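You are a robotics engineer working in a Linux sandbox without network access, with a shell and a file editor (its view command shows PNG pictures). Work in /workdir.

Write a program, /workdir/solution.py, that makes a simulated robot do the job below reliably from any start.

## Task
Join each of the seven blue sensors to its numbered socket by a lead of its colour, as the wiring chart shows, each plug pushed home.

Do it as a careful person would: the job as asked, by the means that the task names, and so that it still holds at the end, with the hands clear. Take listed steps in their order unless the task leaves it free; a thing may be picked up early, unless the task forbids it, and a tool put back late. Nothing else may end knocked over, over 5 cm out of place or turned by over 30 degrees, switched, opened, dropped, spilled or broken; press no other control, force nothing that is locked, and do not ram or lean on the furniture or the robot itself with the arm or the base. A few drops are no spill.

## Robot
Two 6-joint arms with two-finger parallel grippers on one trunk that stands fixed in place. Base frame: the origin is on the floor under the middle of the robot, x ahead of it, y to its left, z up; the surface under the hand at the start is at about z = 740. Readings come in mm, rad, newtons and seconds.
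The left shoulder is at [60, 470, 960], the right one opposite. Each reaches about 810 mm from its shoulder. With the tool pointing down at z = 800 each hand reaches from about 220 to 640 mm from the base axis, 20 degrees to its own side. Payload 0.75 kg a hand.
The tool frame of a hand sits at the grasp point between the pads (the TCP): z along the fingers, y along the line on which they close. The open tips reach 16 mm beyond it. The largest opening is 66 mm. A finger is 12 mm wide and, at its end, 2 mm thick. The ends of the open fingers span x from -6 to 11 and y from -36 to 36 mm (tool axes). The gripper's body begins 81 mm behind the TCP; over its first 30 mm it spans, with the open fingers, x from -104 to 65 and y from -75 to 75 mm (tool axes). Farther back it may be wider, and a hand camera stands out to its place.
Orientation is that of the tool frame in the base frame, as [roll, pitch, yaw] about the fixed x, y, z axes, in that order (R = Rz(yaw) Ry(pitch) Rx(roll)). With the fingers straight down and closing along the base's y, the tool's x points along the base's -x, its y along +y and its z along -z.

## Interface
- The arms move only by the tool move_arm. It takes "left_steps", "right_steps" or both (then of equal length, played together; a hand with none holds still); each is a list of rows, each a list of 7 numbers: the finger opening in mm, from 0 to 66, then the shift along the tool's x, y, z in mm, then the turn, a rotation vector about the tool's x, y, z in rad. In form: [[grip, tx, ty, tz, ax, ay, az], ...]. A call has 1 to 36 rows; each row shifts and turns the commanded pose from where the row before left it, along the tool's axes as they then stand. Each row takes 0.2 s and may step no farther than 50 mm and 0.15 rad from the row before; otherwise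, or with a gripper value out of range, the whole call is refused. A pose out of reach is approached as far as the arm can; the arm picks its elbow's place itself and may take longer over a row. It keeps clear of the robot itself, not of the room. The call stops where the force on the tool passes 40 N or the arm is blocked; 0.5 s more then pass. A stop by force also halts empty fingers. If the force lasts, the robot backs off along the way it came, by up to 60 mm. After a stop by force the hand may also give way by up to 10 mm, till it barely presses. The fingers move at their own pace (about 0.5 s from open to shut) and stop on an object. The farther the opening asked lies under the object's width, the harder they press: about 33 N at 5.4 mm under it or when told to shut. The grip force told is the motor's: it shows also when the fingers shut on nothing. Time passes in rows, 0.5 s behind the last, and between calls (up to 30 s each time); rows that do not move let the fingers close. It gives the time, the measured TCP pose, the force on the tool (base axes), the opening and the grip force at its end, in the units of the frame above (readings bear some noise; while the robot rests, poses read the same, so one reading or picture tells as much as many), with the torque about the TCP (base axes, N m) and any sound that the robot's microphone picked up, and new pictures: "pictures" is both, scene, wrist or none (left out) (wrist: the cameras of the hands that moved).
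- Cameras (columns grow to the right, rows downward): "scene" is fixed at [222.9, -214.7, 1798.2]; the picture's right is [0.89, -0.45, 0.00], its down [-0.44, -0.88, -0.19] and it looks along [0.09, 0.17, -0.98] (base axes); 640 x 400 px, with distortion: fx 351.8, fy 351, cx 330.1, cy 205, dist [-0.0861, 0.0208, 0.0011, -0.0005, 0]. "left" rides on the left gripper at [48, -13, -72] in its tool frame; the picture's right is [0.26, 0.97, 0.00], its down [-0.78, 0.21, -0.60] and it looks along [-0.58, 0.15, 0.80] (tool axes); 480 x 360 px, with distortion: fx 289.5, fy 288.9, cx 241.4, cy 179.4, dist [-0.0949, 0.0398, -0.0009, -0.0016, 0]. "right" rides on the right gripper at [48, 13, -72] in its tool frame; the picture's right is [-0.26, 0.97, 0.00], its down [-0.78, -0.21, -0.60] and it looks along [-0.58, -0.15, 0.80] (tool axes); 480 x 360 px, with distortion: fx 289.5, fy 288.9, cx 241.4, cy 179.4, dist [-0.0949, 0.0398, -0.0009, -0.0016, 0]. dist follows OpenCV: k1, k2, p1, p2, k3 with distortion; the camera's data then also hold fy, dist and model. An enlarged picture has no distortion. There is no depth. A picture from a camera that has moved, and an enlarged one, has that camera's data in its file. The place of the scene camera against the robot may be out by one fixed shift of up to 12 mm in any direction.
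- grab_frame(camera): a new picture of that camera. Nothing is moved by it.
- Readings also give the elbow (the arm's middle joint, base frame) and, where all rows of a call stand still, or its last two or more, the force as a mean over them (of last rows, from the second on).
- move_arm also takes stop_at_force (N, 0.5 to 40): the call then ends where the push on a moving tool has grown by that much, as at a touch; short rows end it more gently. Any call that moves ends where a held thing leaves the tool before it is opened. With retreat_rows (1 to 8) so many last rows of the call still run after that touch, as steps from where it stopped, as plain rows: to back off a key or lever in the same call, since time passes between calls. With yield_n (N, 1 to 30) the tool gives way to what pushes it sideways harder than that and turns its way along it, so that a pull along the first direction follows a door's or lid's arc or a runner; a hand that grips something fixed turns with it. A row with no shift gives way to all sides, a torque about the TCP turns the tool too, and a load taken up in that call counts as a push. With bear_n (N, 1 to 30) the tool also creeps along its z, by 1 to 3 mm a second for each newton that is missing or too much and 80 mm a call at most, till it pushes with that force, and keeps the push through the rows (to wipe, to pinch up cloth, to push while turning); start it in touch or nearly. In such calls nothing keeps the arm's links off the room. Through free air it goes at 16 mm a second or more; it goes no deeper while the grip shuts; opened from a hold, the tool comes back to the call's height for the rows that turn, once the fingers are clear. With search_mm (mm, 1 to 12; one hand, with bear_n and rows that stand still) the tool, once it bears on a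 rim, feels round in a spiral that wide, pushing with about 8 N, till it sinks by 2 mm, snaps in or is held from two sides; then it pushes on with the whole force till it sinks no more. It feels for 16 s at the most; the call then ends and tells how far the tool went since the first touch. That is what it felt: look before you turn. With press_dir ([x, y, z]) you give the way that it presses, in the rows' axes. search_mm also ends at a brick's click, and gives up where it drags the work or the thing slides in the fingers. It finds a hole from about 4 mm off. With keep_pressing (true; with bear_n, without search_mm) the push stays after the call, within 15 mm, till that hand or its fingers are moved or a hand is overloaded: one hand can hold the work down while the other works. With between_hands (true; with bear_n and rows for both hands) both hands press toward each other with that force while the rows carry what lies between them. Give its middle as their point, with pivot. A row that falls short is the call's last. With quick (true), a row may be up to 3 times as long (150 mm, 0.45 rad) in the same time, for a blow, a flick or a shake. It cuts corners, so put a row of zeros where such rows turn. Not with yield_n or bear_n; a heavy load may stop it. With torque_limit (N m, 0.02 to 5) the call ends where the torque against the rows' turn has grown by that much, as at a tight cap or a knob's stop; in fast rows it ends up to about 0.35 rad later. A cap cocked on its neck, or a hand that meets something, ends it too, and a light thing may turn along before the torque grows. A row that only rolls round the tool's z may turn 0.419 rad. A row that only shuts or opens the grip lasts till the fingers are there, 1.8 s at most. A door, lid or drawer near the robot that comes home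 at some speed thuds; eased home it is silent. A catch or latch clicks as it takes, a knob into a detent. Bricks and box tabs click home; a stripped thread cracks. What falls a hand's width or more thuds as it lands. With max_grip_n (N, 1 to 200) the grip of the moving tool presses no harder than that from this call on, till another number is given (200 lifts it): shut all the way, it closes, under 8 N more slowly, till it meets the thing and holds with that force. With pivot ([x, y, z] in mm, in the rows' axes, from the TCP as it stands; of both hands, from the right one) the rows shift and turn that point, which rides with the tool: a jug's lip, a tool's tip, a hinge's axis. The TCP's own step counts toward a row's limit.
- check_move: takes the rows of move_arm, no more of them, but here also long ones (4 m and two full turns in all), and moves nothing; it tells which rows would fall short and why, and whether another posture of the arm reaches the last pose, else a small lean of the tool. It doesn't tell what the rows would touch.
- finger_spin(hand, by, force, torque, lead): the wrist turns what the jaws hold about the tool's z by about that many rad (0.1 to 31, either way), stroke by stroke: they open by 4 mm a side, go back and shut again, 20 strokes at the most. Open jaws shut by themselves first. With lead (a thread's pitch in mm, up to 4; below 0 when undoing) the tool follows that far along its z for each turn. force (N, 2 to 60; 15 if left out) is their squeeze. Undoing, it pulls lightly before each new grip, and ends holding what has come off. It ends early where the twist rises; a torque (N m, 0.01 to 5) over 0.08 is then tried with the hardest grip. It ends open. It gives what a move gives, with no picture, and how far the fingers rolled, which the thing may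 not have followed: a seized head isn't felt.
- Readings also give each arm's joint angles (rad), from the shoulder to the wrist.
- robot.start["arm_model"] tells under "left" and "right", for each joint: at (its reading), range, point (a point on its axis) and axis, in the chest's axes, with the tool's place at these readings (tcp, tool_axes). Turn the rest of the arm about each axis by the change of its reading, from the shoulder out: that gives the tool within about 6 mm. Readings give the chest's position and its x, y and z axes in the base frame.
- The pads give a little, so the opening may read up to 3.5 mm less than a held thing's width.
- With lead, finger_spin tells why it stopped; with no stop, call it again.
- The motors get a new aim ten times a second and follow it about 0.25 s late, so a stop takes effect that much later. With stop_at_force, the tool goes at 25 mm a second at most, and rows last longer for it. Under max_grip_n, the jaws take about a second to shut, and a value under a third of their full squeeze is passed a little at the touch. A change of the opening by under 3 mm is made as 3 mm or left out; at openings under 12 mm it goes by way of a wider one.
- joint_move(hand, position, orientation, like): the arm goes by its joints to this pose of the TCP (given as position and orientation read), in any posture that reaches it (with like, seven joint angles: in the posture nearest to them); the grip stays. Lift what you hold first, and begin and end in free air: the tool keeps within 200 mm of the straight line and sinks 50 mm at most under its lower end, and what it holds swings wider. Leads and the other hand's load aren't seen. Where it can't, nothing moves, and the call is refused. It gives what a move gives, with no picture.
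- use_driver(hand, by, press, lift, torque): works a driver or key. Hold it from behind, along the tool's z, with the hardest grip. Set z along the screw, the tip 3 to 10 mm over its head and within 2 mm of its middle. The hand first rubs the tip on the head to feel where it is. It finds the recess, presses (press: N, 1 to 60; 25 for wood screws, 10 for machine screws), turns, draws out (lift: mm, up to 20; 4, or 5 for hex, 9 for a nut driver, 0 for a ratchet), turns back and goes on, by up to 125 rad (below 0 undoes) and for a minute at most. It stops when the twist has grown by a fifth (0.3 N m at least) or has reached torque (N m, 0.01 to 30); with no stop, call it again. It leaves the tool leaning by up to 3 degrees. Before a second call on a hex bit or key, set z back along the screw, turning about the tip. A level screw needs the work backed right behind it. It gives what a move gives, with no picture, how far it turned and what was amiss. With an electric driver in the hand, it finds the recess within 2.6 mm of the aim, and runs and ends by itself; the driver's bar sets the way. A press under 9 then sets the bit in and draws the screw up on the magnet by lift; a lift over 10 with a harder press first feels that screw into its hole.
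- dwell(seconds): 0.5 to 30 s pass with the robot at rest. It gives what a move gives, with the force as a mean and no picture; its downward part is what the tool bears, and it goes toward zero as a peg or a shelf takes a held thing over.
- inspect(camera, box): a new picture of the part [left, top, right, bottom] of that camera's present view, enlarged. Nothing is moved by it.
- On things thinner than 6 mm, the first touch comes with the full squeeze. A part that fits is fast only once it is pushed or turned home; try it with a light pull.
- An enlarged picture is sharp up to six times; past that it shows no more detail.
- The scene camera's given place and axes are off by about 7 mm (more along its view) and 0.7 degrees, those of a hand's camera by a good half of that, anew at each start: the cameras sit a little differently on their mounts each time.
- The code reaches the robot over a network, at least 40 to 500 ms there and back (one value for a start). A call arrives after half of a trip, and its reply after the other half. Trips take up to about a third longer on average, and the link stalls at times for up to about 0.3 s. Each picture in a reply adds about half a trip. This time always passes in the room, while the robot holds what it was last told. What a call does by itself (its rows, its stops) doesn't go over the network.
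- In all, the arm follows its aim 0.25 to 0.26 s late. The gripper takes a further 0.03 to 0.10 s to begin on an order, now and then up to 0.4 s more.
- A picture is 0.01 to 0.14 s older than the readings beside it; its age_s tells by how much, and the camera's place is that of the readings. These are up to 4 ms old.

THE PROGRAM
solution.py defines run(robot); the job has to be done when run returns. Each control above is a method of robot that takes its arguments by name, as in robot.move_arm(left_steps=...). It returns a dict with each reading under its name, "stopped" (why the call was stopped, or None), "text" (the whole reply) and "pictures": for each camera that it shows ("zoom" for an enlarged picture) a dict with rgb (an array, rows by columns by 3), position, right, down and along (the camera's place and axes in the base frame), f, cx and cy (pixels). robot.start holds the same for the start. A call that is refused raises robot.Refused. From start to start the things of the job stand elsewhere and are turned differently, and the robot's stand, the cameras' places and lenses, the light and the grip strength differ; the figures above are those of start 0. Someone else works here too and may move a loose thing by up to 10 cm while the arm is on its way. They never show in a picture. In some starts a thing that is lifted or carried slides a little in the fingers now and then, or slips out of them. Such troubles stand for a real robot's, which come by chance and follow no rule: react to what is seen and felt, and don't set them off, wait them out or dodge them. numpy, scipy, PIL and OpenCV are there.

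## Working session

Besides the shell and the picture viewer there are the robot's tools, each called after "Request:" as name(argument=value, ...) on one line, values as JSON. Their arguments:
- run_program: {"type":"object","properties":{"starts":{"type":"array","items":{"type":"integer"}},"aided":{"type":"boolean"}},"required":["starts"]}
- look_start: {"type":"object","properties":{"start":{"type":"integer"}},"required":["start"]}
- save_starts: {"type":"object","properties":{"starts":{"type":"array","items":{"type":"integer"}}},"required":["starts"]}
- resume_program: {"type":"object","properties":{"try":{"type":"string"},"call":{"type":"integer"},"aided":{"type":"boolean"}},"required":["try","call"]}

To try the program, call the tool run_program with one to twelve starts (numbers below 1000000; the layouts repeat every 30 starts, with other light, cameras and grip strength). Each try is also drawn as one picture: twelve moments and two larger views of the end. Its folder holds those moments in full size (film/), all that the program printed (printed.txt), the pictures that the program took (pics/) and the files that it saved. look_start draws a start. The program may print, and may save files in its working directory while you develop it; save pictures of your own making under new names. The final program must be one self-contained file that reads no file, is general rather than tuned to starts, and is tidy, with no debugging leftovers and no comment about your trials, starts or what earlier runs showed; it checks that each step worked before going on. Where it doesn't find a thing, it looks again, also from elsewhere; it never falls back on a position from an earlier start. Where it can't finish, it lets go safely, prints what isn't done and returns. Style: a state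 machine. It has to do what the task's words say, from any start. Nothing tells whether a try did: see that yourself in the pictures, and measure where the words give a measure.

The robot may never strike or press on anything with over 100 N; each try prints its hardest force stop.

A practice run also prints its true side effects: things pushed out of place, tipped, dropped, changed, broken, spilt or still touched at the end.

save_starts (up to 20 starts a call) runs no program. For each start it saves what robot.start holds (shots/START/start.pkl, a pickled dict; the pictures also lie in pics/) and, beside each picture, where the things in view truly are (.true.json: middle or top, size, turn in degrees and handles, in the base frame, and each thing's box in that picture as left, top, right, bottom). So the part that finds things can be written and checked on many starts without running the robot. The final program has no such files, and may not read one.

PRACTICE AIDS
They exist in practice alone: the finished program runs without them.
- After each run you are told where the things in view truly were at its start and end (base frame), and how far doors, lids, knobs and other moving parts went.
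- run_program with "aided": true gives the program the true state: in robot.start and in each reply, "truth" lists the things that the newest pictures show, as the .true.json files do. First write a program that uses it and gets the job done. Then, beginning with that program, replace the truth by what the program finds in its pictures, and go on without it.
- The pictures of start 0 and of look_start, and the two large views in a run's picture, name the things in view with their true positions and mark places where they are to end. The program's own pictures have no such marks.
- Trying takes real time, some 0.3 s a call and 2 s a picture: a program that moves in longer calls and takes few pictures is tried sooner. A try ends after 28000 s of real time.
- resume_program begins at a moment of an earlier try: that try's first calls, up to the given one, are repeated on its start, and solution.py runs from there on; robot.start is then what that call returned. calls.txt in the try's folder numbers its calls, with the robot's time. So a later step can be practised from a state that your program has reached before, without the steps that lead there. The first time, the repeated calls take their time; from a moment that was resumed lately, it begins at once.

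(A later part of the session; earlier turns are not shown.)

```bash
cd /workdir; ls; wc -l src/*; cat mk; cat lg
```

```text
__pycache__
dev.py
k1.py
k2.py
lg
mk
old
pics
plot.py
runs
shots
show.py
solution.py
src
start0
t10.py
t11.py
t12.py
t3.py
t4.py
t5.py
t6.py
t7.py
t8.py
t9.py
util.py
v
  154 src/a_geom.py
  237 src/b_panel.py
  192 src/c_plug.py
   97 src/d_survey.py
  100 src/f_arm.py
  241 src/g_rig.py
  383 src/h_job.py
   57 src/z_dev.py
 1461 total
#!/bin/bash
# mk [0|1] [RUN CALL]: dev build; mk final: clean build
if [ "$1" = final ]; then cat src/[a-w]_*.py | grep -v '  #D$' > solution.py; else
R=""; if [ -n "$2" ]; then f=$(ls runs/$2*/c$(printf %04d $3)_*.ck | tail -1); echo $f; R=$(base64 -w0 $f); fi
(cat src/[a-z]_*.py src/zz_*.py 2>/dev/null; echo "FULL=${1:-1}"; echo "RESUME='$R'") > solution.py; fi
python3 -m py_compile solution.py && wc -l solution.py
#!/bin/bash
cat runs/$1*/log.txt | sed 's/right //; s/  */ /g; s/\[ /[/g; s/ \]/]/g' | cut -c1-${3:-170} | sed -n "${2:-1,\$}p"
```

```bash
cd /workdir; cat src/a_geom.py src/f_arm.py
```

```text
import itertools
import time

import cv2
import numpy as np
from scipy import ndimage
from scipy.optimize import least_squares, linear_sum_assignment
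from scipy.spatial.transform import Rotation

HANDS = ("left", "right")
SIDE = {"left": -1, "right": 1}
UP = np.array([0.0, 0.0, 1.0])
TABLE = 740.0


def unit(v):
    v = np.asarray(v, float)
    return v / np.linalg.norm(v, axis=-1, keepdims=True)


def turn(rotvec):
    return cv2.Rodrigues(np.asarray(rotvec, float))[0]


def turn_of(R):
    return Rotation.from_matrix(R).as_rotvec()


def rot(axis, a):
    c, s = np.cos(a), np.sin(a)
    if axis == 0:
        return np.array([[1, 0, 0], [0, c, -s], [0, s, c]])
    if axis == 1:
        return np.array([[c, 0, s], [0, 1, 0], [-s, 0, c]])
    return np.array([[c, -s, 0], [s, c, 0], [0, 0, 1]])


def heading(azimuth):
    return np.array([np.cos(azimuth), np.sin(azimuth), 0.0])


def leaning(azimuth, lean, side=1):
    """Tool axes with the fingers leaning from straight down toward an azimuth.
    With side 1 the hand camera is on the underside, with -1 on the upper side."""
    h = heading(azimuth)
    z = np.sin(lean) * h - np.cos(lean) * UP
    x = -side * (np.cos(lean) * h + np.sin(lean) * UP)
    return np.stack([x, np.cross(z, x), z], 1)


# ---------------------------------------------------------------- arm kinematics

UPPER_ARM = np.array([60.0, 0.0, 300.0])
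FOREARM = 300.0
HAND_LENGTH = 199.7
TOOL_AT_ZERO = np.array([[0, 0, 1.0], [0, 1, 0], [-1, 0, 0]])
JOINT_LOW = np.array([-3.054, -1.815, 0.3, -3.054, -1.833, -3.054])
JOINT_HIGH = np.array([3.054, 1.222, 3.107, 3.054, 2.199, 3.054])


def shoulder(hand):
    return np.array([60.0, -470.0 * SIDE[hand], 960.0])


def forward(hand, q):
    s = SIDE[hand]
    upper = rot(2, s * q[0]) @ rot(1, q[1])
    fore = upper @ rot(1, q[2] - np.pi / 2)
    R = fore @ rot(0, s * q[3]) @ rot(1, q[4]) @ rot(0, s * q[5]) @ TOOL_AT_ZERO
    return shoulder(hand) + upper @ UPPER_ARM + fore[:, 0] * FOREARM + R[:, 2] * HAND_LENGTH, R


def inverse(hand, p, R, bend=1):
    """Joint angles for a tool pose (bend: sign of the wrist's pitch), or None."""
    s = SIDE[hand]
    w = p - R[:, 2] * HAND_LENGTH - shoulder(hand)
    length, crook = np.linalg.norm(UPPER_ARM), np.arctan2(UPPER_ARM[0], UPPER_ARM[2])
    c = (w @ w - length ** 2 - FOREARM ** 2) / (2 * length * FOREARM)
    if abs(c) > 1:
        return None
    e = np.arccos(c)
    waist = np.arctan2(w[1], w[0])
    lift = np.arctan2(np.hypot(w[0], w[1]), w[2]) - crook - np.arctan2(
        FOREARM * np.sin(e), length + FOREARM * np.cos(e))
    M = (rot(2, waist) @ rot(1, lift + e + crook - np.pi / 2)).T @ R @ TOOL_AT_ZERO.T
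    return np.array([s * waist, lift, e + crook, s * np.arctan2(bend * M[1, 0], -bend * M[2, 0]),
                     bend * np.arccos(np.clip(M[0, 0], -1, 1)),
                     s * np.arctan2(bend * M[0, 1], bend * M[0, 2])])


# ---------------------------------------------------------------- cameras

class View:
    """A picture with its camera: place p and axes R (right, down, along as columns)."""

    def __init__(self, picture):
        self.rgb = np.asarray(picture["rgb"])
        self.p = np.array(picture["position"], float)
        u, _, v = np.linalg.svd(np.stack([picture[k] for k in ("right", "down", "along")], 1))
        self.R = u @ v
        self.f = np.array([picture["f"], picture.get("fy", picture["f"])], float)
        self.c = np.array([picture["cx"], picture["cy"]], float)
        dist = picture.get("dist")
        self.dist = np.zeros(5) if dist is None else np.array(dist, float)
        self.size = np.array(self.rgb.shape[1::-1])

    def project(self, points, pose=None):
        p, R = pose or (self.p, self.R)
        d = (np.asarray(points, float) - p) @ R
        z = np.maximum(d[..., 2], 1.0)
        x, y = np.clip(d[..., 0] / z, -3, 3), np.clip(d[..., 1] / z, -3, 3)
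        k1, k2, p1, p2, _ = self.dist
        r2 = np.minimum(x * x + y * y, 2.0)
        g = 1 + k1 * r2 + k2 * r2 * r2
        return np.stack([x * g + 2 * p1 * x * y + p2 * (r2 + 2 * x * x),
                         y * g + p1 * (r2 + 2 * y * y) + 2 * p2 * x * y], -1) * self.f + self.c

    def rays(self, pixels):
        n = (np.asarray(pixels, float).reshape(-1, 1, 2) - self.c) / self.f
        n = cv2.undistortPointsIter(n, np.eye(3), self.dist, None, None, (3, 20, 1e-8))[:, 0]
        return np.c_[n, np.ones(len(n))] @ self.R.T

    def on_level(self, pixels, z):
        d = self.rays(pixels)
        return self.p + d * ((z - self.p[2]) / d[:, 2])[:, None]

    def inside(self, pixels, margin=0):
        return ((pixels >= margin) & (pixels <= self.size - 1 - margin)).all(-1)

    def sample(self, points, image=None):
        return sample(self.rgb if image is None else image, self.project(points))


def sample(image, pixels):
    """Bilinear samples of an image at an array of pixel positions."""
    flat = np.asarray(pixels, np.float32).reshape(-1, 2)
    grid = np.zeros((-(-len(flat) // 512) * 512, 2), np.float32)
    grid[:len(flat)] = flat
    out = cv2.remap(image, grid.reshape(-1, 512, 2), None, cv2.INTER_LINEAR,
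                    borderMode=cv2.BORDER_REPLICATE)
    return out.reshape(len(grid), -1)[:len(flat)].reshape(pixels.shape[:-1] + image.shape[2:])


def nudged(pose, d):
    """A pose shifted by d[:3] and turned about its own place by d[3:]."""
    return pose[0] + d[:3], turn(d[3:]) @ pose[1]


def moved(pose, shift):
    return pose[0] + shift, pose[1]


def pose_change(a, b):
    return np.r_[b[0] - a[0], turn_of(b[1] @ a[1].T)]


# ---------------------------------------------------------------- the arms

# Balls (x, y, z, radius) that fill the hand behind the fingers' ends, in tool axes.
HAND_BALLS = np.array([[x, y, -97, 19] for x in (-12, 12) for y in (-58, -20, 20, 58)]
                      + [[0, -17, -52, 17], [0, 17, -52, 17], [50, 0, -92, 16], [-48, 0, -108, 20],
                         [-83, -8, -100, 22], [-83, 8, -100, 22], [0, 0, -140, 36], [0, 0, -195, 38]], float)
DESK_FRONT, DESK_TOP = 182.0, 835.0


def jacobian(hand, q):
    pose = forward(hand, q)
    return np.stack([pose_change(pose, forward(hand, q + s)) / 1e-5 for s in 1e-5 * np.eye(6)], 1)


def with_tool_at(hand, q, place):
    """Joint angles with the wrist as in q that put the tool at a place, or as near as they can."""
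    q = q.copy()
    for _ in range(12):
        p = forward(hand, q)[0]
        if np.linalg.norm(place - p) < 0.05:
            break
        J = np.stack([(forward(hand, q + s)[0] - p) / 1e-4 for s in 1e-4 * np.eye(6)[:3]], 1)
        q[:3] += np.clip(np.linalg.solve(J.T @ J + 200 * np.eye(3), J.T @ (place - p)), -0.3, 0.3)
        q[:3] = np.clip(q[:3], JOINT_LOW[:3] + 0.03, JOINT_HIGH[:3] - 0.03)
    return q


def box_distance(points, low, high):
    d = np.maximum(np.asarray(low) - points, points - np.asarray(high))
    return np.linalg.norm(np.maximum(d, 0), axis=-1) + np.minimum(d.max(-1), 0)


class Arm:
    """One arm. It is steered in joint angles, each led by what friction and sag hold it back."""

    DRAG = np.array([1.8, 12.0, 6.5, 2.0, 3.0, 2.0]) * 1e-3
    SAG = np.array([0.0, 15.0, 5.0, 2.0, -1.0, 0.0]) * 1e-3
    FINE = np.array([0.5, 0.7, 0.8, 3.0, 2.0, 4.0]) * 1e-3
    STIFFNESS = np.array([55.0, 350.0, 300.0, 100.0, 48.0, 13.0]) * 1e3

    def __init__(self, start, hand, calibration):
        self.hand, self.side, self.calibration = hand, SIDE[hand], calibration
        self.take(start)
        self.told, self.opening = self.reading, 66.0
        self.lead = np.stack([-self.DRAG, self.DRAG]) - self.SAG
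        view, (p, R) = View(start["pictures"][hand]), forward(hand, self.q)
        self.lens, self.mount = view, (R.T @ (view.p - p), R.T @ view.R)
        self.light = np.median(view.rgb[:len(view.rgb) // 2], axis=(0, 1))
        self.grip = self.held = None

    def take(self, reply):
        def value(name):
            return np.array(reply[f"{self.hand}_{name}"], float)

        self.reading = value("position"), Rotation.from_euler("xyz", value("orientation")).as_matrix()
        self.q = self.merged(np.delete(value("joint angles"), 2), self.reading)
        self.force, self.gap = value("contact_force"), float(value("finger_gap"))

    def merged(self, q, pose):
        """The joint angles that best agree with a reading of them and one of the tool's pose."""
        weights = 5e-4 / np.array([0.15, 0.15, 0.15, 8e-4, 8e-4, 8e-4])
        J = jacobian(self.hand, q) * weights[:, None]
        gap = pose_change(forward(self.hand, q), pose) * weights
        return q + np.linalg.solve(J.T @ J + np.eye(6), J.T @ gap)

    @property
    def pose(self):
        return self.calibration.tool(self.hand, self.q)

    @property
    def camera(self):
        return self.calibration.camera(self.hand, self.q, self.mount)

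    def joints(self, pose):
        """Joint angles for a pose, or None if it is out of reach."""
        q = self.calibration.joints(self.hand, *pose)
        return q if q is not None and (q > JOINT_LOW + 0.02).all() and (q < JOINT_HIGH - 0.02).all() else None

    def balls(self, q):
        """Middles and radii of balls that fill the hand and the forearm."""
        p, R = self.calibration.tool(self.hand, q)
        elbow = shoulder(self.hand) + rot(2, self.side * q[0]) @ rot(1, q[1]) @ UPPER_ARM
        forearm = np.linspace(elbow, p - R[:, 2] * HAND_LENGTH, 7)[:-1]
        return np.vstack([p + HAND_BALLS[:, :3] @ R.T, forearm]), np.r_[HAND_BALLS[:, 3], [36.0] * 6]

    def way(self, start, end, shares):
        """Joint angles on the way on which the tool goes straight and the wrist's joints turn evenly."""
        a, b = forward(self.hand, start)[0], forward(self.hand, end)[0]
        return [with_tool_at(self.hand, start + (end - start) * s, a + (b - a) * s) for s in shares]

    def led(self, q, way):
        share = 0.5 + 0.5 * np.clip(way / self.FINE, -1, 1) ** 3
        return q + self.lead[0] * (1 - share) + self.lead[1] * share

    def learn_lead(self, goal, way):
        miss = np.clip(goal - self.q, -0.008, 0.008) * np.array([0.6, 0.7, 0.7, 0.2, 0.3, 0.2])
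        self.lead[0] += miss * np.where(way < 0, 1, 0.5)
        self.lead[1] += miss * np.where(way > 0, 1, 0.5)
```

```bash
cd /workdir; cat src/g_rig.py
```

```text
# ---------------------------------------------------------------- moving and looking

class Setback(Exception):
    """A step did not work out."""


class Rig:
    """Both arms and the cameras, with what is known of the things that the arms must keep off."""

    READY = np.array([0.45, -0.17, 1.65, 0.0, 1.68, 0.0])
    PARKED = np.array([2.3, -0.17, 1.65, 0.0, 1.68, 0.0])

    def __init__(self, robot):
        self.robot, self.calibration = robot, Calibration()
        self.arms = [Arm(robot.start, hand, self.calibration) for hand in HANDS]
        self.scene = View(robot.start["pictures"]["scene"])
        self.panel = self.chart = None
        self.heard = ""

    def other(self, arm):
        return self.arms[1 - self.arms.index(arm)]

    def call(self, control, **arguments):
        reply = getattr(self.robot, control)(**arguments)
        for arm in self.arms:
            arm.take(reply)
        self.heard += " ".join(line for line in reply["text"].splitlines() if line.startswith("heard"))
        return reply

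    def play(self, aims):
        """Takes each arm through its list of aims, given as joint angles or as told poses."""
        rows, told = {arm: [] for arm in aims}, {arm: arm.told for arm in aims}
        for step in zip(*aims.values()):
            poses = {arm: aim if isinstance(aim, tuple) else forward(arm.hand, aim) for arm, aim in zip(aims, step)}
            sizes = [np.linalg.norm(pose_change(told[arm], pose).reshape(2, 3), axis=1) for arm, pose in poses.items()]
            for left in range(1 + int((np.array(sizes) / [48, 0.145]).max()), 0, -1):
                for arm, pose in poses.items():
                    p, R = told[arm]
                    shift, turning = pose_change(told[arm], pose).reshape(2, 3) @ R / left
                    shift, turning = shift.round(1), turning.round(3)  # the steps that the robot takes
                    rows[arm].append([arm.opening, *shift.tolist(), *turning.tolist()])
                    told[arm] = p + R @ shift, R @ turn(turning)
        for k in range(0, max(map(len, rows.values())), 36):
            reply = self.call("move_arm", **{arm.hand + "_steps": r[k:k + 36] for arm, r in rows.items()})
            if reply["stopped"]:
                for arm in aims:
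                    arm.told = arm.reading
                raise Setback(f"the arm was stopped ({reply['stopped']})")
        for arm in aims:
            arm.told = told[arm]

    def reach(self, arm, goal):
        """Joint angles for a goal that is given as a pose or as joint angles."""
        q = arm.joints(goal) if isinstance(goal, tuple) else goal
        if q is None:
            raise Setback(f"the {arm.hand} arm can't reach there")
        return q

    def go(self, goals, speed=150.0, smooth=False):
        """Moves arms straight to their goals, together; smoothly, for a hanging lead's sake."""
        ends = {arm: self.reach(arm, goal) for arm, goal in goals.items()}
        seconds = max(max(np.linalg.norm(forward(arm.hand, q)[0] - arm.reading[0]) / speed,
                          abs(q - arm.q).max() * 300 / speed) for arm, q in ends.items())
        count = int(np.clip(seconds / 0.2, 21, 36)) if smooth else 1 + int(seconds / 0.2)
        shares = np.arange(1, count + 1) / count
        if smooth:
            shares -= np.sin(2 * np.pi * shares) / (2 * np.pi)
        aims = {}
        for arm, q in ends.items():
            way = arm.way(arm.q, q, shares[:-1]) + [q]
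            aims[arm] = [arm.led(b, b - a) for a, b in zip([arm.q] + way, way)]
        self.play(aims)

    def clearance(self, arm, q):
        """How far the arm stays from the bench, the desk, the panel, the chart and the other arm."""
        middles, radii = arm.balls(q)
        others, their_radii = self.other(arm).balls(self.other(arm).q)
        gaps = [middles[:, 2] - TABLE, box_distance(middles, (-300, -650, 0), (DESK_FRONT, 650, DESK_TOP)),
                (np.linalg.norm(middles[:, None] - others, axis=2) - their_radii).min(1)]
        gaps += [thing.distance(middles) for thing in (self.panel, self.chart) if thing]
        return (np.min(gaps, axis=0) - radii).min()

    def travel(self, arm, goal):
        """Moves an empty hand to a goal, by a way that keeps clear of things."""
        end = self.reach(arm, goal)
        if arm.q[0] > 2.0:
            self.swing(arm, self.READY)
        a, b = arm.reading[0], forward(arm.hand, end)[0]
        wanted = min(self.clearance(arm, arm.q) - 3, self.clearance(arm, end) - 3, 25)
        best = None
        for level, aside in ((0, 0), (950, 0), (1050, 0), (1050, 120), (1150, 120), (1100, 240)):
            stops = [arm.q, end]
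            if level:
                shift = np.array([0, -arm.side * aside, 0])
                stops[1:1] = [with_tool_at(arm.hand, q, np.r_[p[:2], max(p[2], level)] + shift)
                              for q, p in ((arm.q, a), (end, b))]
            room = min(self.clearance(arm, q) for pair in zip(stops, stops[1:])
                       for q in arm.way(*pair, np.linspace(0, 1, 9)))
            if best is None or room > best[0]:
                best = room, stops
            if room >= wanted:
                break
        for q in best[1][1:]:
            if abs(q - arm.q).max() > 0.03 or q is end:
                self.go({arm: q})

    def swing(self, arm, q):
        """A joint move through free air, after which the told pose is known exactly."""
        p, R = forward(arm.hand, q)
        self.call("joint_move", hand=arm.hand, position=p.tolist(), like=np.insert(q, 2, 0).tolist(),
                  orientation=Rotation.from_matrix(R).as_euler("xyz").tolist())
        arm.told = p, R

    def park(self, arm):
        """Takes an arm back over the robot's desk, out of the scene camera's way."""
        if arm.q[0] < 2.0:
            self.travel(arm, self.READY)
            self.swing(arm, self.PARKED)

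    def creep(self, arm, pose):
        """A short move that also learns how far each joint has to be led."""
        goal = self.reach(arm, pose)
        way = goal - arm.q
        self.play({arm: [arm.led(goal, way)]})
        arm.learn_lead(goal, way)

    def settle(self, arm, pose, within, point=(0, 0, 0), tries=8):
        """Creeps up to a pose, till a point of the tool is within these distances (level, height)."""
        for _ in range(tries):
            p, R = arm.pose
            miss = p + R @ point - pose[0] - pose[1] @ point
            if np.hypot(*miss[:2]) < within[0] and abs(miss[2]) < within[1]:
                return
            self.creep(arm, pose)

    def lower(self, arm, point, target, floor):
        """Lets a point of the tool down the plumb line through a target, to a height over it. The aim
        only shifts, with a fading wag that keeps the waist from sticking."""
        across = unit(np.cross(UP, target - shoulder(arm.hand)))
        heights = []
        for _ in range(20):
            p, R = arm.pose
            miss = target - p - R @ point
            heights.append(-miss[2])
            log("    lower", -miss)  #D
            if heights[-1] < floor or (len(heights) > 2 and heights[-3] < min(floor + 1.5, heights[-1] + 0.3)):
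                return
            step = np.r_[0.8 * miss[:2], -3.0 if np.hypot(*miss[:2]) < 0.5 + 0.15 * heights[-1] else -0.5]
            self.play({arm: [moved(arm.told, step * min(k / 3, 1) + across * wag)
                             for k, wag in enumerate((2.4, -2.2, 1.9, -1.6, 1.2, -0.8, 0.0), 1)]})

    def press(self, arm, told, force):
        """Aims beyond a told pose by as much as makes the tool push with this force."""
        J = jacobian(arm.hand, arm.q)
        aim = nudged(told, J @ (J[:3].T @ force / arm.STIFFNESS))
        self.play({arm: [aim, aim]})

    def set_fingers(self, arm, opening):
        arm.opening = float(opening)
        self.call("move_arm", **{arm.hand + "_steps": [[arm.opening] + [0.0] * 6]})

    def picture(self, arm=None, corner=None, zoom=1.0):
        """A picture from an arm's camera or the scene camera, or the part from a corner on, enlarged."""
        lens, name = (arm.lens, arm.hand) if arm else (self.scene, "scene")
        if zoom < 1.1:
            view = View(self.robot.grab_frame(camera=name)["pictures"][name])
        else:
            size = lens.size / zoom
            corner = np.clip(corner, 0, lens.size - size)
            box = np.round(np.r_[corner, corner + size]).astype(int).tolist()
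            view = View(self.robot.inspect(camera=name, box=box)["pictures"]["zoom"])
        if arm:
            R = view.R @ arm.mount[1].T
            arm.q = arm.merged(arm.q, (view.p - R @ arm.mount[0], R))
        view.p, view.R = arm.camera if arm else (self.scene.p, self.scene.R)
        return view

    def close_up(self, arm, point, radius):
        """A picture of all that lies within a radius of a point."""
        lens, pose = (arm.lens, arm.camera) if arm else (self.scene, (self.scene.p, self.scene.R))
        pixels = lens.project(point + radius * np.vstack([pose[1].T[:2], -pose[1].T[:2]]), pose)
        zoom = min((lens.size / np.ptp(pixels, axis=0)).min(), 6.0)
        return self.picture(arm, (pixels.min(0) + pixels.max(0) - lens.size / zoom) / 2, zoom)

    def cover(self, points, zoom):
        """Enlarged scene pictures that together show all these points."""
        views, size = [], self.scene.size / zoom
        pixels = self.scene.project(points)
        pixels = pixels[self.scene.inside(pixels, 3)]
        while len(pixels):
            first = pixels[pixels[:, 0].argmin()]
            corners = np.clip(first - 3 - np.outer(np.linspace(0, 1, 9), [0, size[1] - 6]), 0, self.scene.size - size)
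            shown = (abs(pixels - corners[:, None] - size / 2) <= size / 2 - 2).all(2)
            k = shown.sum(1).argmax()
            views.append(self.picture(None, corners[k], zoom))
            pixels = pixels[~shown[k]]
        return views

    def sight(self, arm, enough=45):
        """Corrects the calibration by an arm's picture of the panel. Returns the picture with the
        camera's pose as the picture itself tells it, or None if it doesn't show the panel."""
        view = self.picture(arm)
        J, spread = self.calibration.spread(arm.hand, arm.q, arm.mount)
        fit = PanelFit(view, self.panel, spread + np.diag(np.r_[[1.5] * 3, [0.006] * 3] ** 2))
        d, _, count = fit.best()
        log("sight", arm.hand, count, d * DEG)  #D
        keepsight(view, d, count >= enough, arm)  #D
        if count < enough:
            return None
        held = arm.held and arm.held.carried(arm.pose).seen_from(arm.camera)
        self.calibration.learn(J, spread, *fit_pose(view, spread, *fit.edges(d, 2), 0.6, d)[:2])
        arm.held = held and held.carried(arm.camera).seen_from(arm.pose)
        view.p, view.R = nudged((view.p, view.R), d)
        return view

    def find_plug(self, arm, guess, reaches, swing, lying=False, held=False):
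        """Looks for a plug near a guess with an arm's camera. The reaches are sideways, along the plug
        and toward the camera. Returns None if it isn't there."""
        middle = guess.at(31.0)
        view = self.close_up(arm, guess.at(24.0), max(reaches[0] + 20, reaches[1] + 32))
        distance = np.linalg.norm(middle - view.p)
        front = UP if lying else unit(np.cross(guess.axis, np.cross(view.p - middle, guess.axis)))
        side = unit(np.cross(front, guess.axis))
        middles = lattice(middle, (side, guess.axis, front if lying else unit(view.p - middle)), reaches,
                          (1.5, 2.0, 0.08 * distance))
        axes = unit(lattice(guess.axis, (side, front), (0.1, swing) if held else (swing, 0), (0.12, 0.2)))
        finder = PlugFinder(view, arm.light, view.f[0] / distance)
        spread = np.diag([16.0, 16.0, 4.0]) if lying else 0.06 * distance
        best = None
        for rough in finder.best(guess.colour, middles, axes, 3, held):
            plug = fit_plug(view, rough, rough, spread, 0.25)
            plug.score *= finder.scores(plug.colour, plug.tip[None], plug.axis[None], held)[0]
            log("   cand", round(rough.score, 2), round(plug.score, 2), plug.at(31.0) - middle, plug.axis)  #D
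            if plug.score > (best.score if best else 0.2):
                best = plug
            if plug.score > 0.55:
                break
        keep(view, guess, best, arm.light)  #D
        return best
```

```bash
cd /workdir; cat src/h_job.py src/z_dev.py
```

```text
# ---------------------------------------------------------------- grips

class Grip:
    """A way to hold a lead: the place (mm from the plug's tip), whether the tip points to the hand
    camera's side (1) or away from it (-1), and the finger gaps that show it to be held."""

    def __init__(self, place, sign, gaps):
        self.place, self.sign, self.gaps = place, sign, gaps

    def pose(self, plug, toward, angle, depth):
        """The tool pose with the fingers coming along toward, at an angle to the plug's tip."""
        across = unit(toward - (toward @ plug.axis) * plug.axis)
        z = np.sin(angle) * across - np.cos(angle) * plug.axis
        x = -self.sign * (np.sin(angle) * plug.axis + np.cos(angle) * across)
        R = np.stack([x, np.cross(z, x), z], 1)
        return plug.at(self.place) - R @ [2.5, 0, depth], R


BY_PLUG = Grip(31.0, 1, (9.5, 16.5))
BY_CABLE = Grip(66.0, -1, (0.6, 7.0))
DEGREE = np.pi / 180


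def upright(held, tip, azimuth):
    """The tool pose, facing an azimuth, that stands a held plug on its tip at a place."""
    R = leaning(azimuth, np.arccos(-held.axis[2]), -np.sign(held.axis[0]))
    axis = np.cross(R @ held.axis, UP)
    R = turn(axis) @ R
    return tip - R @ held.tip, R


def awkwardness(q):
    """A cost for postures with the arm stretched, the wrist straight or a joint near its limit."""
    if q is None:
        return np.inf
    room = np.minimum(q - JOINT_LOW, JOINT_HIGH - q)
    return (10 * max(0.9 - q[2], 0) ** 2 + 40 * max(0.55 - q[4], 0) ** 2
            + 100 * (np.maximum(0.15 - room, 0) ** 2).sum())


class Pick:
    """A way to take a lead from the bench."""

    def __init__(self, arm, grip, plug, angle, skew, tilt):
        self.arm, self.grip, self.plug, self.angle, self.skew, self.tilt = arm, grip, plug, angle, skew, tilt
        self.opening = (30.0 if grip is BY_PLUG else 22.0) + 16 * abs(skew)

    def pose(self):
        place = np.r_[self.plug.at(self.grip.place)[:2], self.plug.at(31.0)[2]]
        axis = rot(2, self.skew) @ unit(self.plug.axis * [1, 1, 0])
        turned = Plug(self.plug.colour, place - self.grip.place * axis, axis)
        depth = 8.0 if self.grip is BY_PLUG else 10.5
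        return self.grip.pose(turned, turn(self.tilt * axis) @ -UP, self.angle, depth)


# ---------------------------------------------------------------- the job

class Job:
    def __init__(self, robot):
        self.rig = Rig(robot)
        self.wiring = {}
        self.done = []
        self.main = self.helper = self.sensor = None

    # ---- getting to know the place

    def find_panel(self):
        rig = self.rig
        for arm in rig.arms:
            rig.swing(arm, rig.READY)
            rig.swing(arm, rig.PARKED)
        panel = spot_panel(rig.picture())
        rig.panel, pose, count = fit_panel(rig.close_up(None, panel.world([0, 0, SOCKET_TOP]), 170), panel)
        log("panel", rig.panel.p, rig.panel.yaw, count)  #D
        rig.scene.p, rig.scene.R = pose
        return "calibrate"

    def calibrate(self):
        rig = self.rig
        middle = rig.panel.world([0, 0, 785])
        for arm in rig.arms:
            arm.opening, lights = 8.0, []
            for azimuth, lean, distance in ((15, 0, 400), (45, 10, 270), (90, 25, 250), (40, 40, 200), (-15, 30, 220)):
                R = leaning(arm.side * azimuth * DEGREE, lean * DEGREE)
                place = middle - R @ (unit(arm.mount[1] @ [0, -0.36, 1]) * distance + arm.mount[0])
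                while (q := arm.joints((place, R))) is None or q[2] < 0.5:
                    place = place - [0, arm.side * 10, 0]
                rig.travel(arm, (place, R))
                if view := rig.sight(arm, 120):
                    bench = rig.panel.world(lattice(np.array([0, 0, TABLE]), np.eye(3)[:2], (200, 280), (10, 10)))
                    pixels = view.project(bench[rig.panel.distance(bench) > 60])
                    lights.append(sample(view.rgb, pixels[view.inside(pixels) & (pixels[:, 1] < view.c[1])]))
            arm.light = np.median(np.vstack(lights), axis=0)
            rig.park(arm)
        return "read_chart"

    # ---- choosing the next lead

    def hole_azimuth(self, arm, hole):
        """The best direction from which an arm can push a plug into a hole, with its cost."""
        held = Plug("", [27, 0, 27], [-0.82, 0, -0.57])
        choices = (0, 10, 20, -10, 28) if hole < 7 else (85, 75, 65, 58)
        costs = [(max(awkwardness(arm.joints(upright(held, self.rig.panel.holes[hole] + UP * z, arm.side * a * DEGREE)))
                      for z in (-12, 60)) + 0.002 * (a - choices[0]) ** 2, arm.side * a * DEGREE) for a in choices]
        return min(costs)

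    def effort(self, arm, sensor):
        return self.hole_azimuth(arm, 7 + sensor)[0] + self.hole_azimuth(arm, self.wiring[sensor][1])[0]

    def next_sensors(self):
        """The sensors that may come next, with their arms and costs. A hand comes at a sensor over its
        empty neighbours, so the row is filled from within outward."""
        left, right = self.rig.arms
        if self.done:
            ends = ((left, min(self.done) - 1), (right, max(self.done) + 1))
            return [(arm, k, 0.0) for arm, k in ends if 0 <= k < 7]
        costs = [[self.effort(arm, k) for k in range(7)] for arm in (left, right)]
        return [(arm, k, sum(costs[0][:k]) + sum(costs[1][k + 1:]) + costs[a][k])
                for a, arm in enumerate((left, right)) for k in range(7)]

    def best_pick(self, survey, plug, arm, grip):
        best = np.inf, None
        angles = (55, 62, 68) if grip is BY_PLUG else (80, 70, 58, 46)
        options = sorted((0.004 * (a - angles[0]) ** 2 + 0.002 * s * s + 0.008 * t * t, a, s, t) for a in angles
                         for s in (0, -15, 15, -30, 30, -42, 42) for t in (0, -14, 14))
        for cost, *turns in options:
            if cost >= best[0]:
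                break
            pick = Pick(arm, grip, plug, *np.multiply(turns, DEGREE))
            p, R = pick.pose()
            q = arm.joints((p, R))
            cost += max(awkwardness(q), awkwardness(arm.joints((p + 45 * UP, R))))
            if cost >= best[0]:
                continue
            cost += 0.1 * max(8 - self.rig.clearance(arm, q), 0) ** 2
            half = pick.opening / 2
            swept = lattice(p + R @ [2.5, 0, 10], (unit(R[:, 0] * [1, 1, 0]), R[:, 1]), (10, half + 4), (2, 1))
            beside = np.linalg.norm(np.cross(swept - plug.tip, plug.axis)[:, 2:], axis=1) > (10 if grip is BY_PLUG else 6)
            cost += 40 * sum(survey.share(c, swept) * (beside | (c != plug.colour)) for c in COLOURS).mean()
            if cost < best[0]:
                best = cost, pick
        return best

    def survey(self):
        rig = self.rig
        if len(self.done) == 7:
            return None
        for arm in rig.arms:
            rig.park(arm)
        low, high = (170, rig.panel.p[1] - 540), (750, rig.panel.p[1] + 540)
        area = lattice(np.r_[np.add(low, high) / 2, PLUG_LEVEL], np.eye(3)[:2], np.subtract(high, low) / 2 - 15, (15, 15))
        survey = Survey(rig.cover(area, 3.0), low, high)
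        plugs = [p for p in survey.plugs if rig.panel.distance(p.at(25.0)) > 15]
        options, picks = [], {}
        for main, sensor, effort in self.next_sensors():
            for plug in plugs:
                if plug.colour != self.wiring[sensor][0] or not np.isfinite(effort):
                    continue
                for arm, grip in itertools.product(rig.arms, (BY_PLUG, BY_CABLE)):
                    if (plug, arm, grip) not in picks:
                        picks[plug, arm, grip] = self.best_pick(survey, plug, arm, grip)
                    cost, pick = picks[plug, arm, grip]
                    cost += effort + 2 * survey.burden(plug) + 30 * max(0.65 - plug.score, 0)
                    options.append((cost + 3 * ((arm is main) != (grip is BY_PLUG)), main, sensor, pick))
        cost, self.main, self.sensor, self.pick = min(options, key=lambda o: o[0])
        self.helper = rig.other(self.main)
        k = self.pick  #D
        log("CHOSE", self.sensor, self.main.hand, round(cost, 1), k.arm.hand, k.grip.place, k.plug.colour, k.plug.tip, np.degrees([k.angle, k.skew, k.tilt]), survey.burden(k.plug))  #D
        keepsurvey(survey, k)  #D
        return "pick_up"

    # ---- handling a lead

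    def holds(self, arm):
        return arm.grip is not None and arm.grip.gaps[0] < arm.gap < arm.grip.gaps[1]

    def shut_on(self, arm, grip, plug):
        self.rig.set_fingers(arm, 0)
        arm.grip, arm.held = grip, plug.seen_from(arm.pose)
        log("shut", arm.hand, arm.gap, arm.held.tip, arm.held.axis)  #D
        if not self.holds(arm):
            raise Setback("the fingers closed on nothing")

    def measure_held(self, arm):
        if arm.grip is BY_CABLE:
            return
        plug = self.rig.find_plug(arm, arm.held.carried(arm.pose), (3, 8, 6), 0.3, held=True)
        if plug is None:
            raise Setback("the plug isn't seen in the hand")
        arm.held = plug.seen_from(arm.pose)
        log("held", arm.hand, arm.gap, arm.held.tip, arm.held.axis, round(plug.score, 2))  #D

    def pick_up(self):
        rig, pick, arm = self.rig, self.pick, self.pick.arm
        arm.opening = pick.opening
        rig.travel(arm, moved(pick.pose(), 45 * UP))
        pick.plug = rig.find_plug(arm, pick.plug, (16, 16, 0), 0.25, lying=True)
        if pick.plug is None:
            raise Setback("the plug isn't where it lay")
        pose = pick.pose()
        rig.go({arm: moved(pose, 16 * UP)})
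        rig.settle(arm, moved(pose, 16 * UP), (1.5, 3))
        rig.go({arm: pose}, 60)
        rig.settle(arm, pose, (1.2, 0.8), tries=4)
        axis = rot(2, pick.skew) @ pick.plug.axis
        self.shut_on(arm, pick.grip, Plug(pick.plug.colour, pick.plug.at(pick.grip.place) - pick.grip.place * axis, axis))
        rig.go({arm: moved(pose, 70 * UP)}, 100)
        self.measure_held(arm)
        offer = self.offer(arm)
        over = arm.reading[0] * [1, 1, 0]
        over[0] = np.clip(over[0], 300, 560)
        rig.go({arm: with_tool_at(arm.hand, offer, over + 1040 * UP)}, 120)
        rig.go({arm: with_tool_at(arm.hand, offer, over + 1270 * UP)}, 40, smooth=True)
        rig.go({arm: offer}, 70, smooth=True)
        return "take_hanging"

    @property
    def front(self):
        """The x of the place in front of the panel where leads pass from hand to hand."""
        return self.rig.panel.holes[3, 0] - 110

    def offer(self, arm):
        """The posture in which an arm lets its lead hang free."""
        if arm.grip is BY_CABLE:
            return self.rig.reach(arm, (np.array([self.front, 0, 1290]), leaning(arm.side * np.pi / 2, np.pi / 2)))
        R = leaning(arm.side * 60 * DEGREE, 55 * DEGREE) @ rot(2, arm.side * np.pi / 2)
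        return self.rig.reach(arm, (np.array([self.front - 40, 0, 1250]), R))

    def take(self, arm, grip, guess, azimuth, angle, reaches):
        """Takes a plug that hangs near a guess, once it hangs still."""
        rig, toward = self.rig, heading(azimuth)
        arm.opening = 44.0
        R = grip.pose(Plug(guess.colour, guess.tip, UP), toward, angle, 0)[1]
        sight = R @ unit([-0.36, 0.08 * -arm.side, 1])
        rig.travel(arm, (guess.at(25.0) - sight * (140 + 1.6 * reaches[0]) - R @ arm.mount[0], R))
        plug = self.watch(arm, guess, reaches)
        pose = grip.pose(plug, toward, angle, 5.0)
        rig.go({arm: moved(pose, -45 * pose[1][:, 2])}, 100)
        plug = self.watch(arm, plug, (10, 8, 15))
        pose = grip.pose(plug, toward, angle, 5.0)
        rig.go({arm: pose}, 80)
        rig.settle(arm, pose, (1.5, 1.5), tries=4)
        self.shut_on(arm, grip, plug)
        self.measure_held(arm)

    def watch(self, arm, guess, reaches):
        """The pose of a hanging plug, when it has stopped swinging."""
        before = None
        for _ in range(14):
            plug = self.rig.find_plug(arm, guess, reaches, 0.4)
            if plug:
                log("watch", now(), plug.at(31.0), plug.axis, round(plug.score, 2), plug.at(31.0) - self.rig.other(arm).pose[0])  #D
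            if plug and before and np.linalg.norm(plug.at(31.0) - before.at(31.0)) < 3:
                return plug
            self.rig.call("dwell", seconds=4.0 if before else 0.5)
            before = plug
        raise Setback("the hanging plug can't be followed")

    def take_hanging(self):
        rig = self.rig
        holder = next(arm for arm in rig.arms if self.holds(arm))
        arm = rig.other(holder)
        top = holder.held.carried(holder.pose)
        drop = 362 if holder.grip is BY_CABLE else 345
        guess = Plug(top.colour, top.at(90.0) * [1, 1, 0] + UP * (holder.pose[0][2] - drop - 28), UP)
        if arm is self.main:
            self.take(arm, BY_PLUG, guess, arm.side * 20 * DEGREE, 65 * DEGREE, (55, 35, 50))
        else:
            self.take(arm, BY_CABLE, guess, arm.side * 90 * DEGREE, 80 * DEGREE, (55, 35, 50))
        if (holder is self.main) != (holder.grip is BY_PLUG):
            return "swap"
        return "plug_socket"

    def let_go(self, arm, back=70.0):
        self.rig.set_fingers(arm, 28)
        arm.grip = arm.held = None
        p, R = arm.pose
        self.rig.go({arm: (p - back * R[:, 2], R)}, 100)

    def holding(self, arm, place):
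        """The pose in which the helping hand holds a lead by its cable at a place."""
        return np.array(place, float), leaning(arm.side * 100 * DEGREE, 80 * DEGREE, -1)

    def swap(self):
        rig = self.rig
        top, low = sorted(rig.arms, key=lambda arm: -arm.pose[0][2])
        rig.go({top: with_tool_at(top.hand, top.q, np.array([self.front, -top.side * 170, 1080])),
                low: with_tool_at(low.hand, low.q, np.array([self.front, -low.side * 110, 1050]))}, 100)
        rig.go({low: self.offer(low), top: upright(top.held, np.array([self.front, -top.side * 20, 900]), top.side * 90 * DEGREE)}, 100)
        self.let_go(top, 120)
        return "take_hanging"

    def aim(self, arm, hole):
        """Where a hole lies for an arm as it now stands, and the plug in its hand."""
        view = self.rig.sight(arm)
        place = self.rig.panel.holes[hole]
        if view:
            place = arm.camera[0] + arm.camera[1] @ ((place - view.p) @ view.R)
        self.measure_held(arm)
        return place

    def insert(self, arm, hole, azimuth):
        rig, place = self.rig, self.rig.panel.holes[hole]
        ahead = heading(azimuth)

        def depth():
            return place[2] - arm.held.carried(arm.pose).tip[2]

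        for forth, aside in ((0, 0), (-1.3, 0), (1.3, 0), (0, 1.2), (0, -1.2), (-2.6, 0), (0, 0), (2.6, 0)):
            offset = (forth - 1.5) * ahead + aside * np.cross(UP, ahead)
            rig.go({arm: upright(arm.held, place + 32 * UP, azimuth)}, 100)
            place = self.aim(arm, hole)
            rig.go({arm: upright(arm.held, place + offset + 15 * UP, azimuth)}, 50)
            rig.lower(arm, arm.held.tip, place + offset, 10.0)
            place = self.aim(arm, hole)
            rig.heard = ""
            rig.lower(arm, arm.held.tip, place + offset, 0.3)
            log("over", hole, offset, arm.held.carried(arm.pose).tip - place, place - rig.panel.holes[hole])  #D
            told, start = arm.told, depth()
            for force in (3, 6, 9, 12, 15, 17):
                if "snap" in rig.heard or (force > 6 and depth() < 1.5):
                    break
                rig.press(arm, moved(told, (start - min(depth() + 2, 10.5)) * UP), -force * UP)
                log("  push", force, arm.held.carried(arm.pose).tip - place, arm.force, rig.heard)  #D
            rig.press(arm, moved(told, (start - depth()) * UP), UP)
            if "snap" in rig.heard:
                place = self.aim(arm, hole)  #D
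                e = arm.held.carried(arm.pose).tip - place  #D
                log("SEATED", hole, arm.hand, arm.held.colour, np.array([e @ ahead, e @ np.cross(UP, ahead), e[2]]), arm.held.carried(arm.pose).axis)  #D
                return
            snap(rig, arm, "fail")  #D
        raise Setback("the plug doesn't go home")

    def plug_socket(self):
        rig, main, helper = self.rig, self.main, self.helper
        hole = self.wiring[self.sensor][1]
        place, azimuth = rig.panel.holes[hole], self.hole_azimuth(main, hole)[1]
        rig.go({main: upright(main.held, place + [-30, 0, 130], azimuth),
                helper: self.holding(helper, place + [-100, main.side * 200, 200])}, 100)
        rig.go({main: upright(main.held, place + [0, 0, 70], azimuth),
                helper: self.holding(helper, place + [-100, main.side * 190, 170])}, 100)
        self.insert(main, hole, azimuth)
        self.let_go(main, 110)
        overview(rig)  #D
        return "hand_over"

    def hand_over(self):
        rig, main, helper = self.rig, self.main, self.helper
        top = rig.panel.holes[self.wiring[self.sensor][1]] + 44 * UP
        y = -main.side * np.clip(-main.side * top[1], -40, 120)
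        place = np.array([self.front, y, top[2] + np.sqrt(260 ** 2 - 110 ** 2 - (y - top[1]) ** 2)])
        R = leaning(main.side * 30 * DEGREE, 55 * DEGREE)
        rig.travel(main, (place - 35 * UP - 130 * heading(main.side * 45 * DEGREE), R))
        rig.go({helper: self.holding(helper, place)}, 100)
        self.measure_held(helper)
        overview(rig)  #D
        self.take(main, BY_PLUG, helper.held.carried(helper.pose), main.side * 30 * DEGREE, 55 * DEGREE, (14, 12, 15))
        self.let_go(helper, 120)
        return "plug_sensor"

    def plug_sensor(self):
        rig, main = self.rig, self.main
        hole = 7 + self.sensor
        place, azimuth = rig.panel.holes[hole], self.hole_azimuth(main, hole)[1]
        rig.park(self.helper)
        rig.go({main: upright(main.held, place + [-20, -main.side * 20, 170], azimuth)}, 100)
        overview(rig)  #D
        self.insert(main, hole, azimuth)
        self.let_go(main, 110)
        rig.go({main: with_tool_at(main.hand, main.q, main.reading[0] + [-30, -main.side * 30, 120])})
        self.done.append(self.sensor)
        return "survey"

    def run(self, state="find_panel"):
        while state:
            checkpoint(self, state)  #D
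            state = getattr(self, state)()


def run(robot):
    Job(robot).run()


import pickle, traceback
np.set_printoptions(precision=1,suppress=True,linewidth=200,formatter={'float':lambda v:f'{v:.2f}' if abs(v)<1.5 else f'{v:.1f}'})
LOG=open('log.txt','w'); DEG=np.r_[1,1,1,57.3,57.3,57.3]; G={'n':0,'clock':0,'calls':0}
def log(*a): print(*a,file=LOG,flush=True)
def now(): return f"t{G['clock']:.0f}#{G['calls']}"
def dump(name,view,**kw):
    G['n']+=1; d={k:v for k,v in view.__dict__.items() if k in ('p','R','f','c','dist','size')}; d['rgb']=cv2.imencode('.png',view.rgb)[1]; d.update(kw)
    rig=G['job'].rig; pickle.dump((name,'',d,rig.panel.__dict__ if rig.panel else None),open(f"p{G['n']:03d}_{name}.pkl",'wb'))
def pl(p): return p and (p.colour,p.tip,p.axis,p.score)
def keep(view,guess,best,light): dump('plug',view,guess=pl(guess),best=pl(best),light=light); log(f"   p{G['n']:03d}")
def keepsight(view,d,ok,arm):
    if G.get('full') or not ok: dump('sight',view,d=d); log(f"   p{G['n']:03d}")
def keepsurvey(S,k):
    im=np.clip(S.rgb[:,:,::-1]*(130/np.median(S.rgb)),0,255).astype(np.uint8).copy()
    for p in S.plugs: cv2.circle(im,tuple((p.at(0.)[:2]-S.low).astype(int).tolist()),5,(0,0,255) if p is k.plug else (255,0,0),2)
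    G['n']+=1; cv2.imwrite(f"s{G['n']:03d}.jpg",im.transpose(1,0,2)[::-1,::-1])
def snap(rig,arm,name):
    if G.get('full') or name=='fail': dump(name,rig.picture(arm),best=pl(arm.held.carried(arm.pose)) if arm.held else None)
def overview(rig,force=False):
    if G.get('full') or force: dump('s',rig.close_up(None,rig.panel.world([-50,0,850]),230))
class Spy:
    def __init__(s,robot): s.r=robot; s.start=robot.start; s.Refused=robot.Refused
    def __getattr__(s,name):
        def f(**kw):
            r=getattr(s.r,name)(**kw); G['calls']+=1; G['clock']=r.get('clock',G['clock'])
            extra=[l for l in r.get('text','').split('\n') if l and not l.startswith(('left','right','chest','clock','stops so','new pic','enlarged','heard: snap'))]
            if name not in ('inspect','grab_frame') and (r['stopped'] or extra): log('   TEXT',now(),name,r['stopped'],extra)
            return r
        return f
class Pk(pickle.Pickler):
    def persistent_id(s,o):
        if isinstance(o,Spy): return 'SPY'
        if o is BY_PLUG: return 'BY_PLUG'
        if o is BY_CABLE: return 'BY_CABLE'
        if isinstance(o,type) and globals().get(o.__name__) is o and o.__module__==__name__: return o.__name__
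        if isinstance(o,np.ndarray) and o.size>50000: return 'NONE'
class Up(pickle.Unpickler):
    def persistent_load(s,k): return G['spy'] if k=='SPY' else None if k=='NONE' else globals()[k]
def checkpoint(job,state):
    log('==',state,now()); Pk(open(f"c{G['calls']:04d}_{state}.ck",'wb')).dump((job,state,G['n'],G['calls']))
def run(robot):
    t=time.time(); G['spy']=Spy(robot); G['full']=FULL; state='find_panel'
    if RESUME:
        import io,base64
        job,state,G['n'],G['calls']=Up(io.BytesIO(base64.b64decode(RESUME))).load()
    else: job=Job(G['spy'])
    G['job']=job
    try: job.run(state)
    except Exception as e:
        log(traceback.format_exc()); print('EXC',repr(e))
        for a in job.rig.arms: log(a.hand,a.pose[0],a.q,a.gap); dump('end',job.rig.picture(a))
    overview(job.rig,True); print('done',job.done,now(),round(time.time()-t))
if not hasattr(Job,'read_chart'):
    def read_chart(s): s.wiring=dict(enumerate(zip('yellow yellow orange black orange black yellow'.split(),(2,0,4,1,6,3,5)))); return 'survey'
    Job.read_chart=read_chart
```

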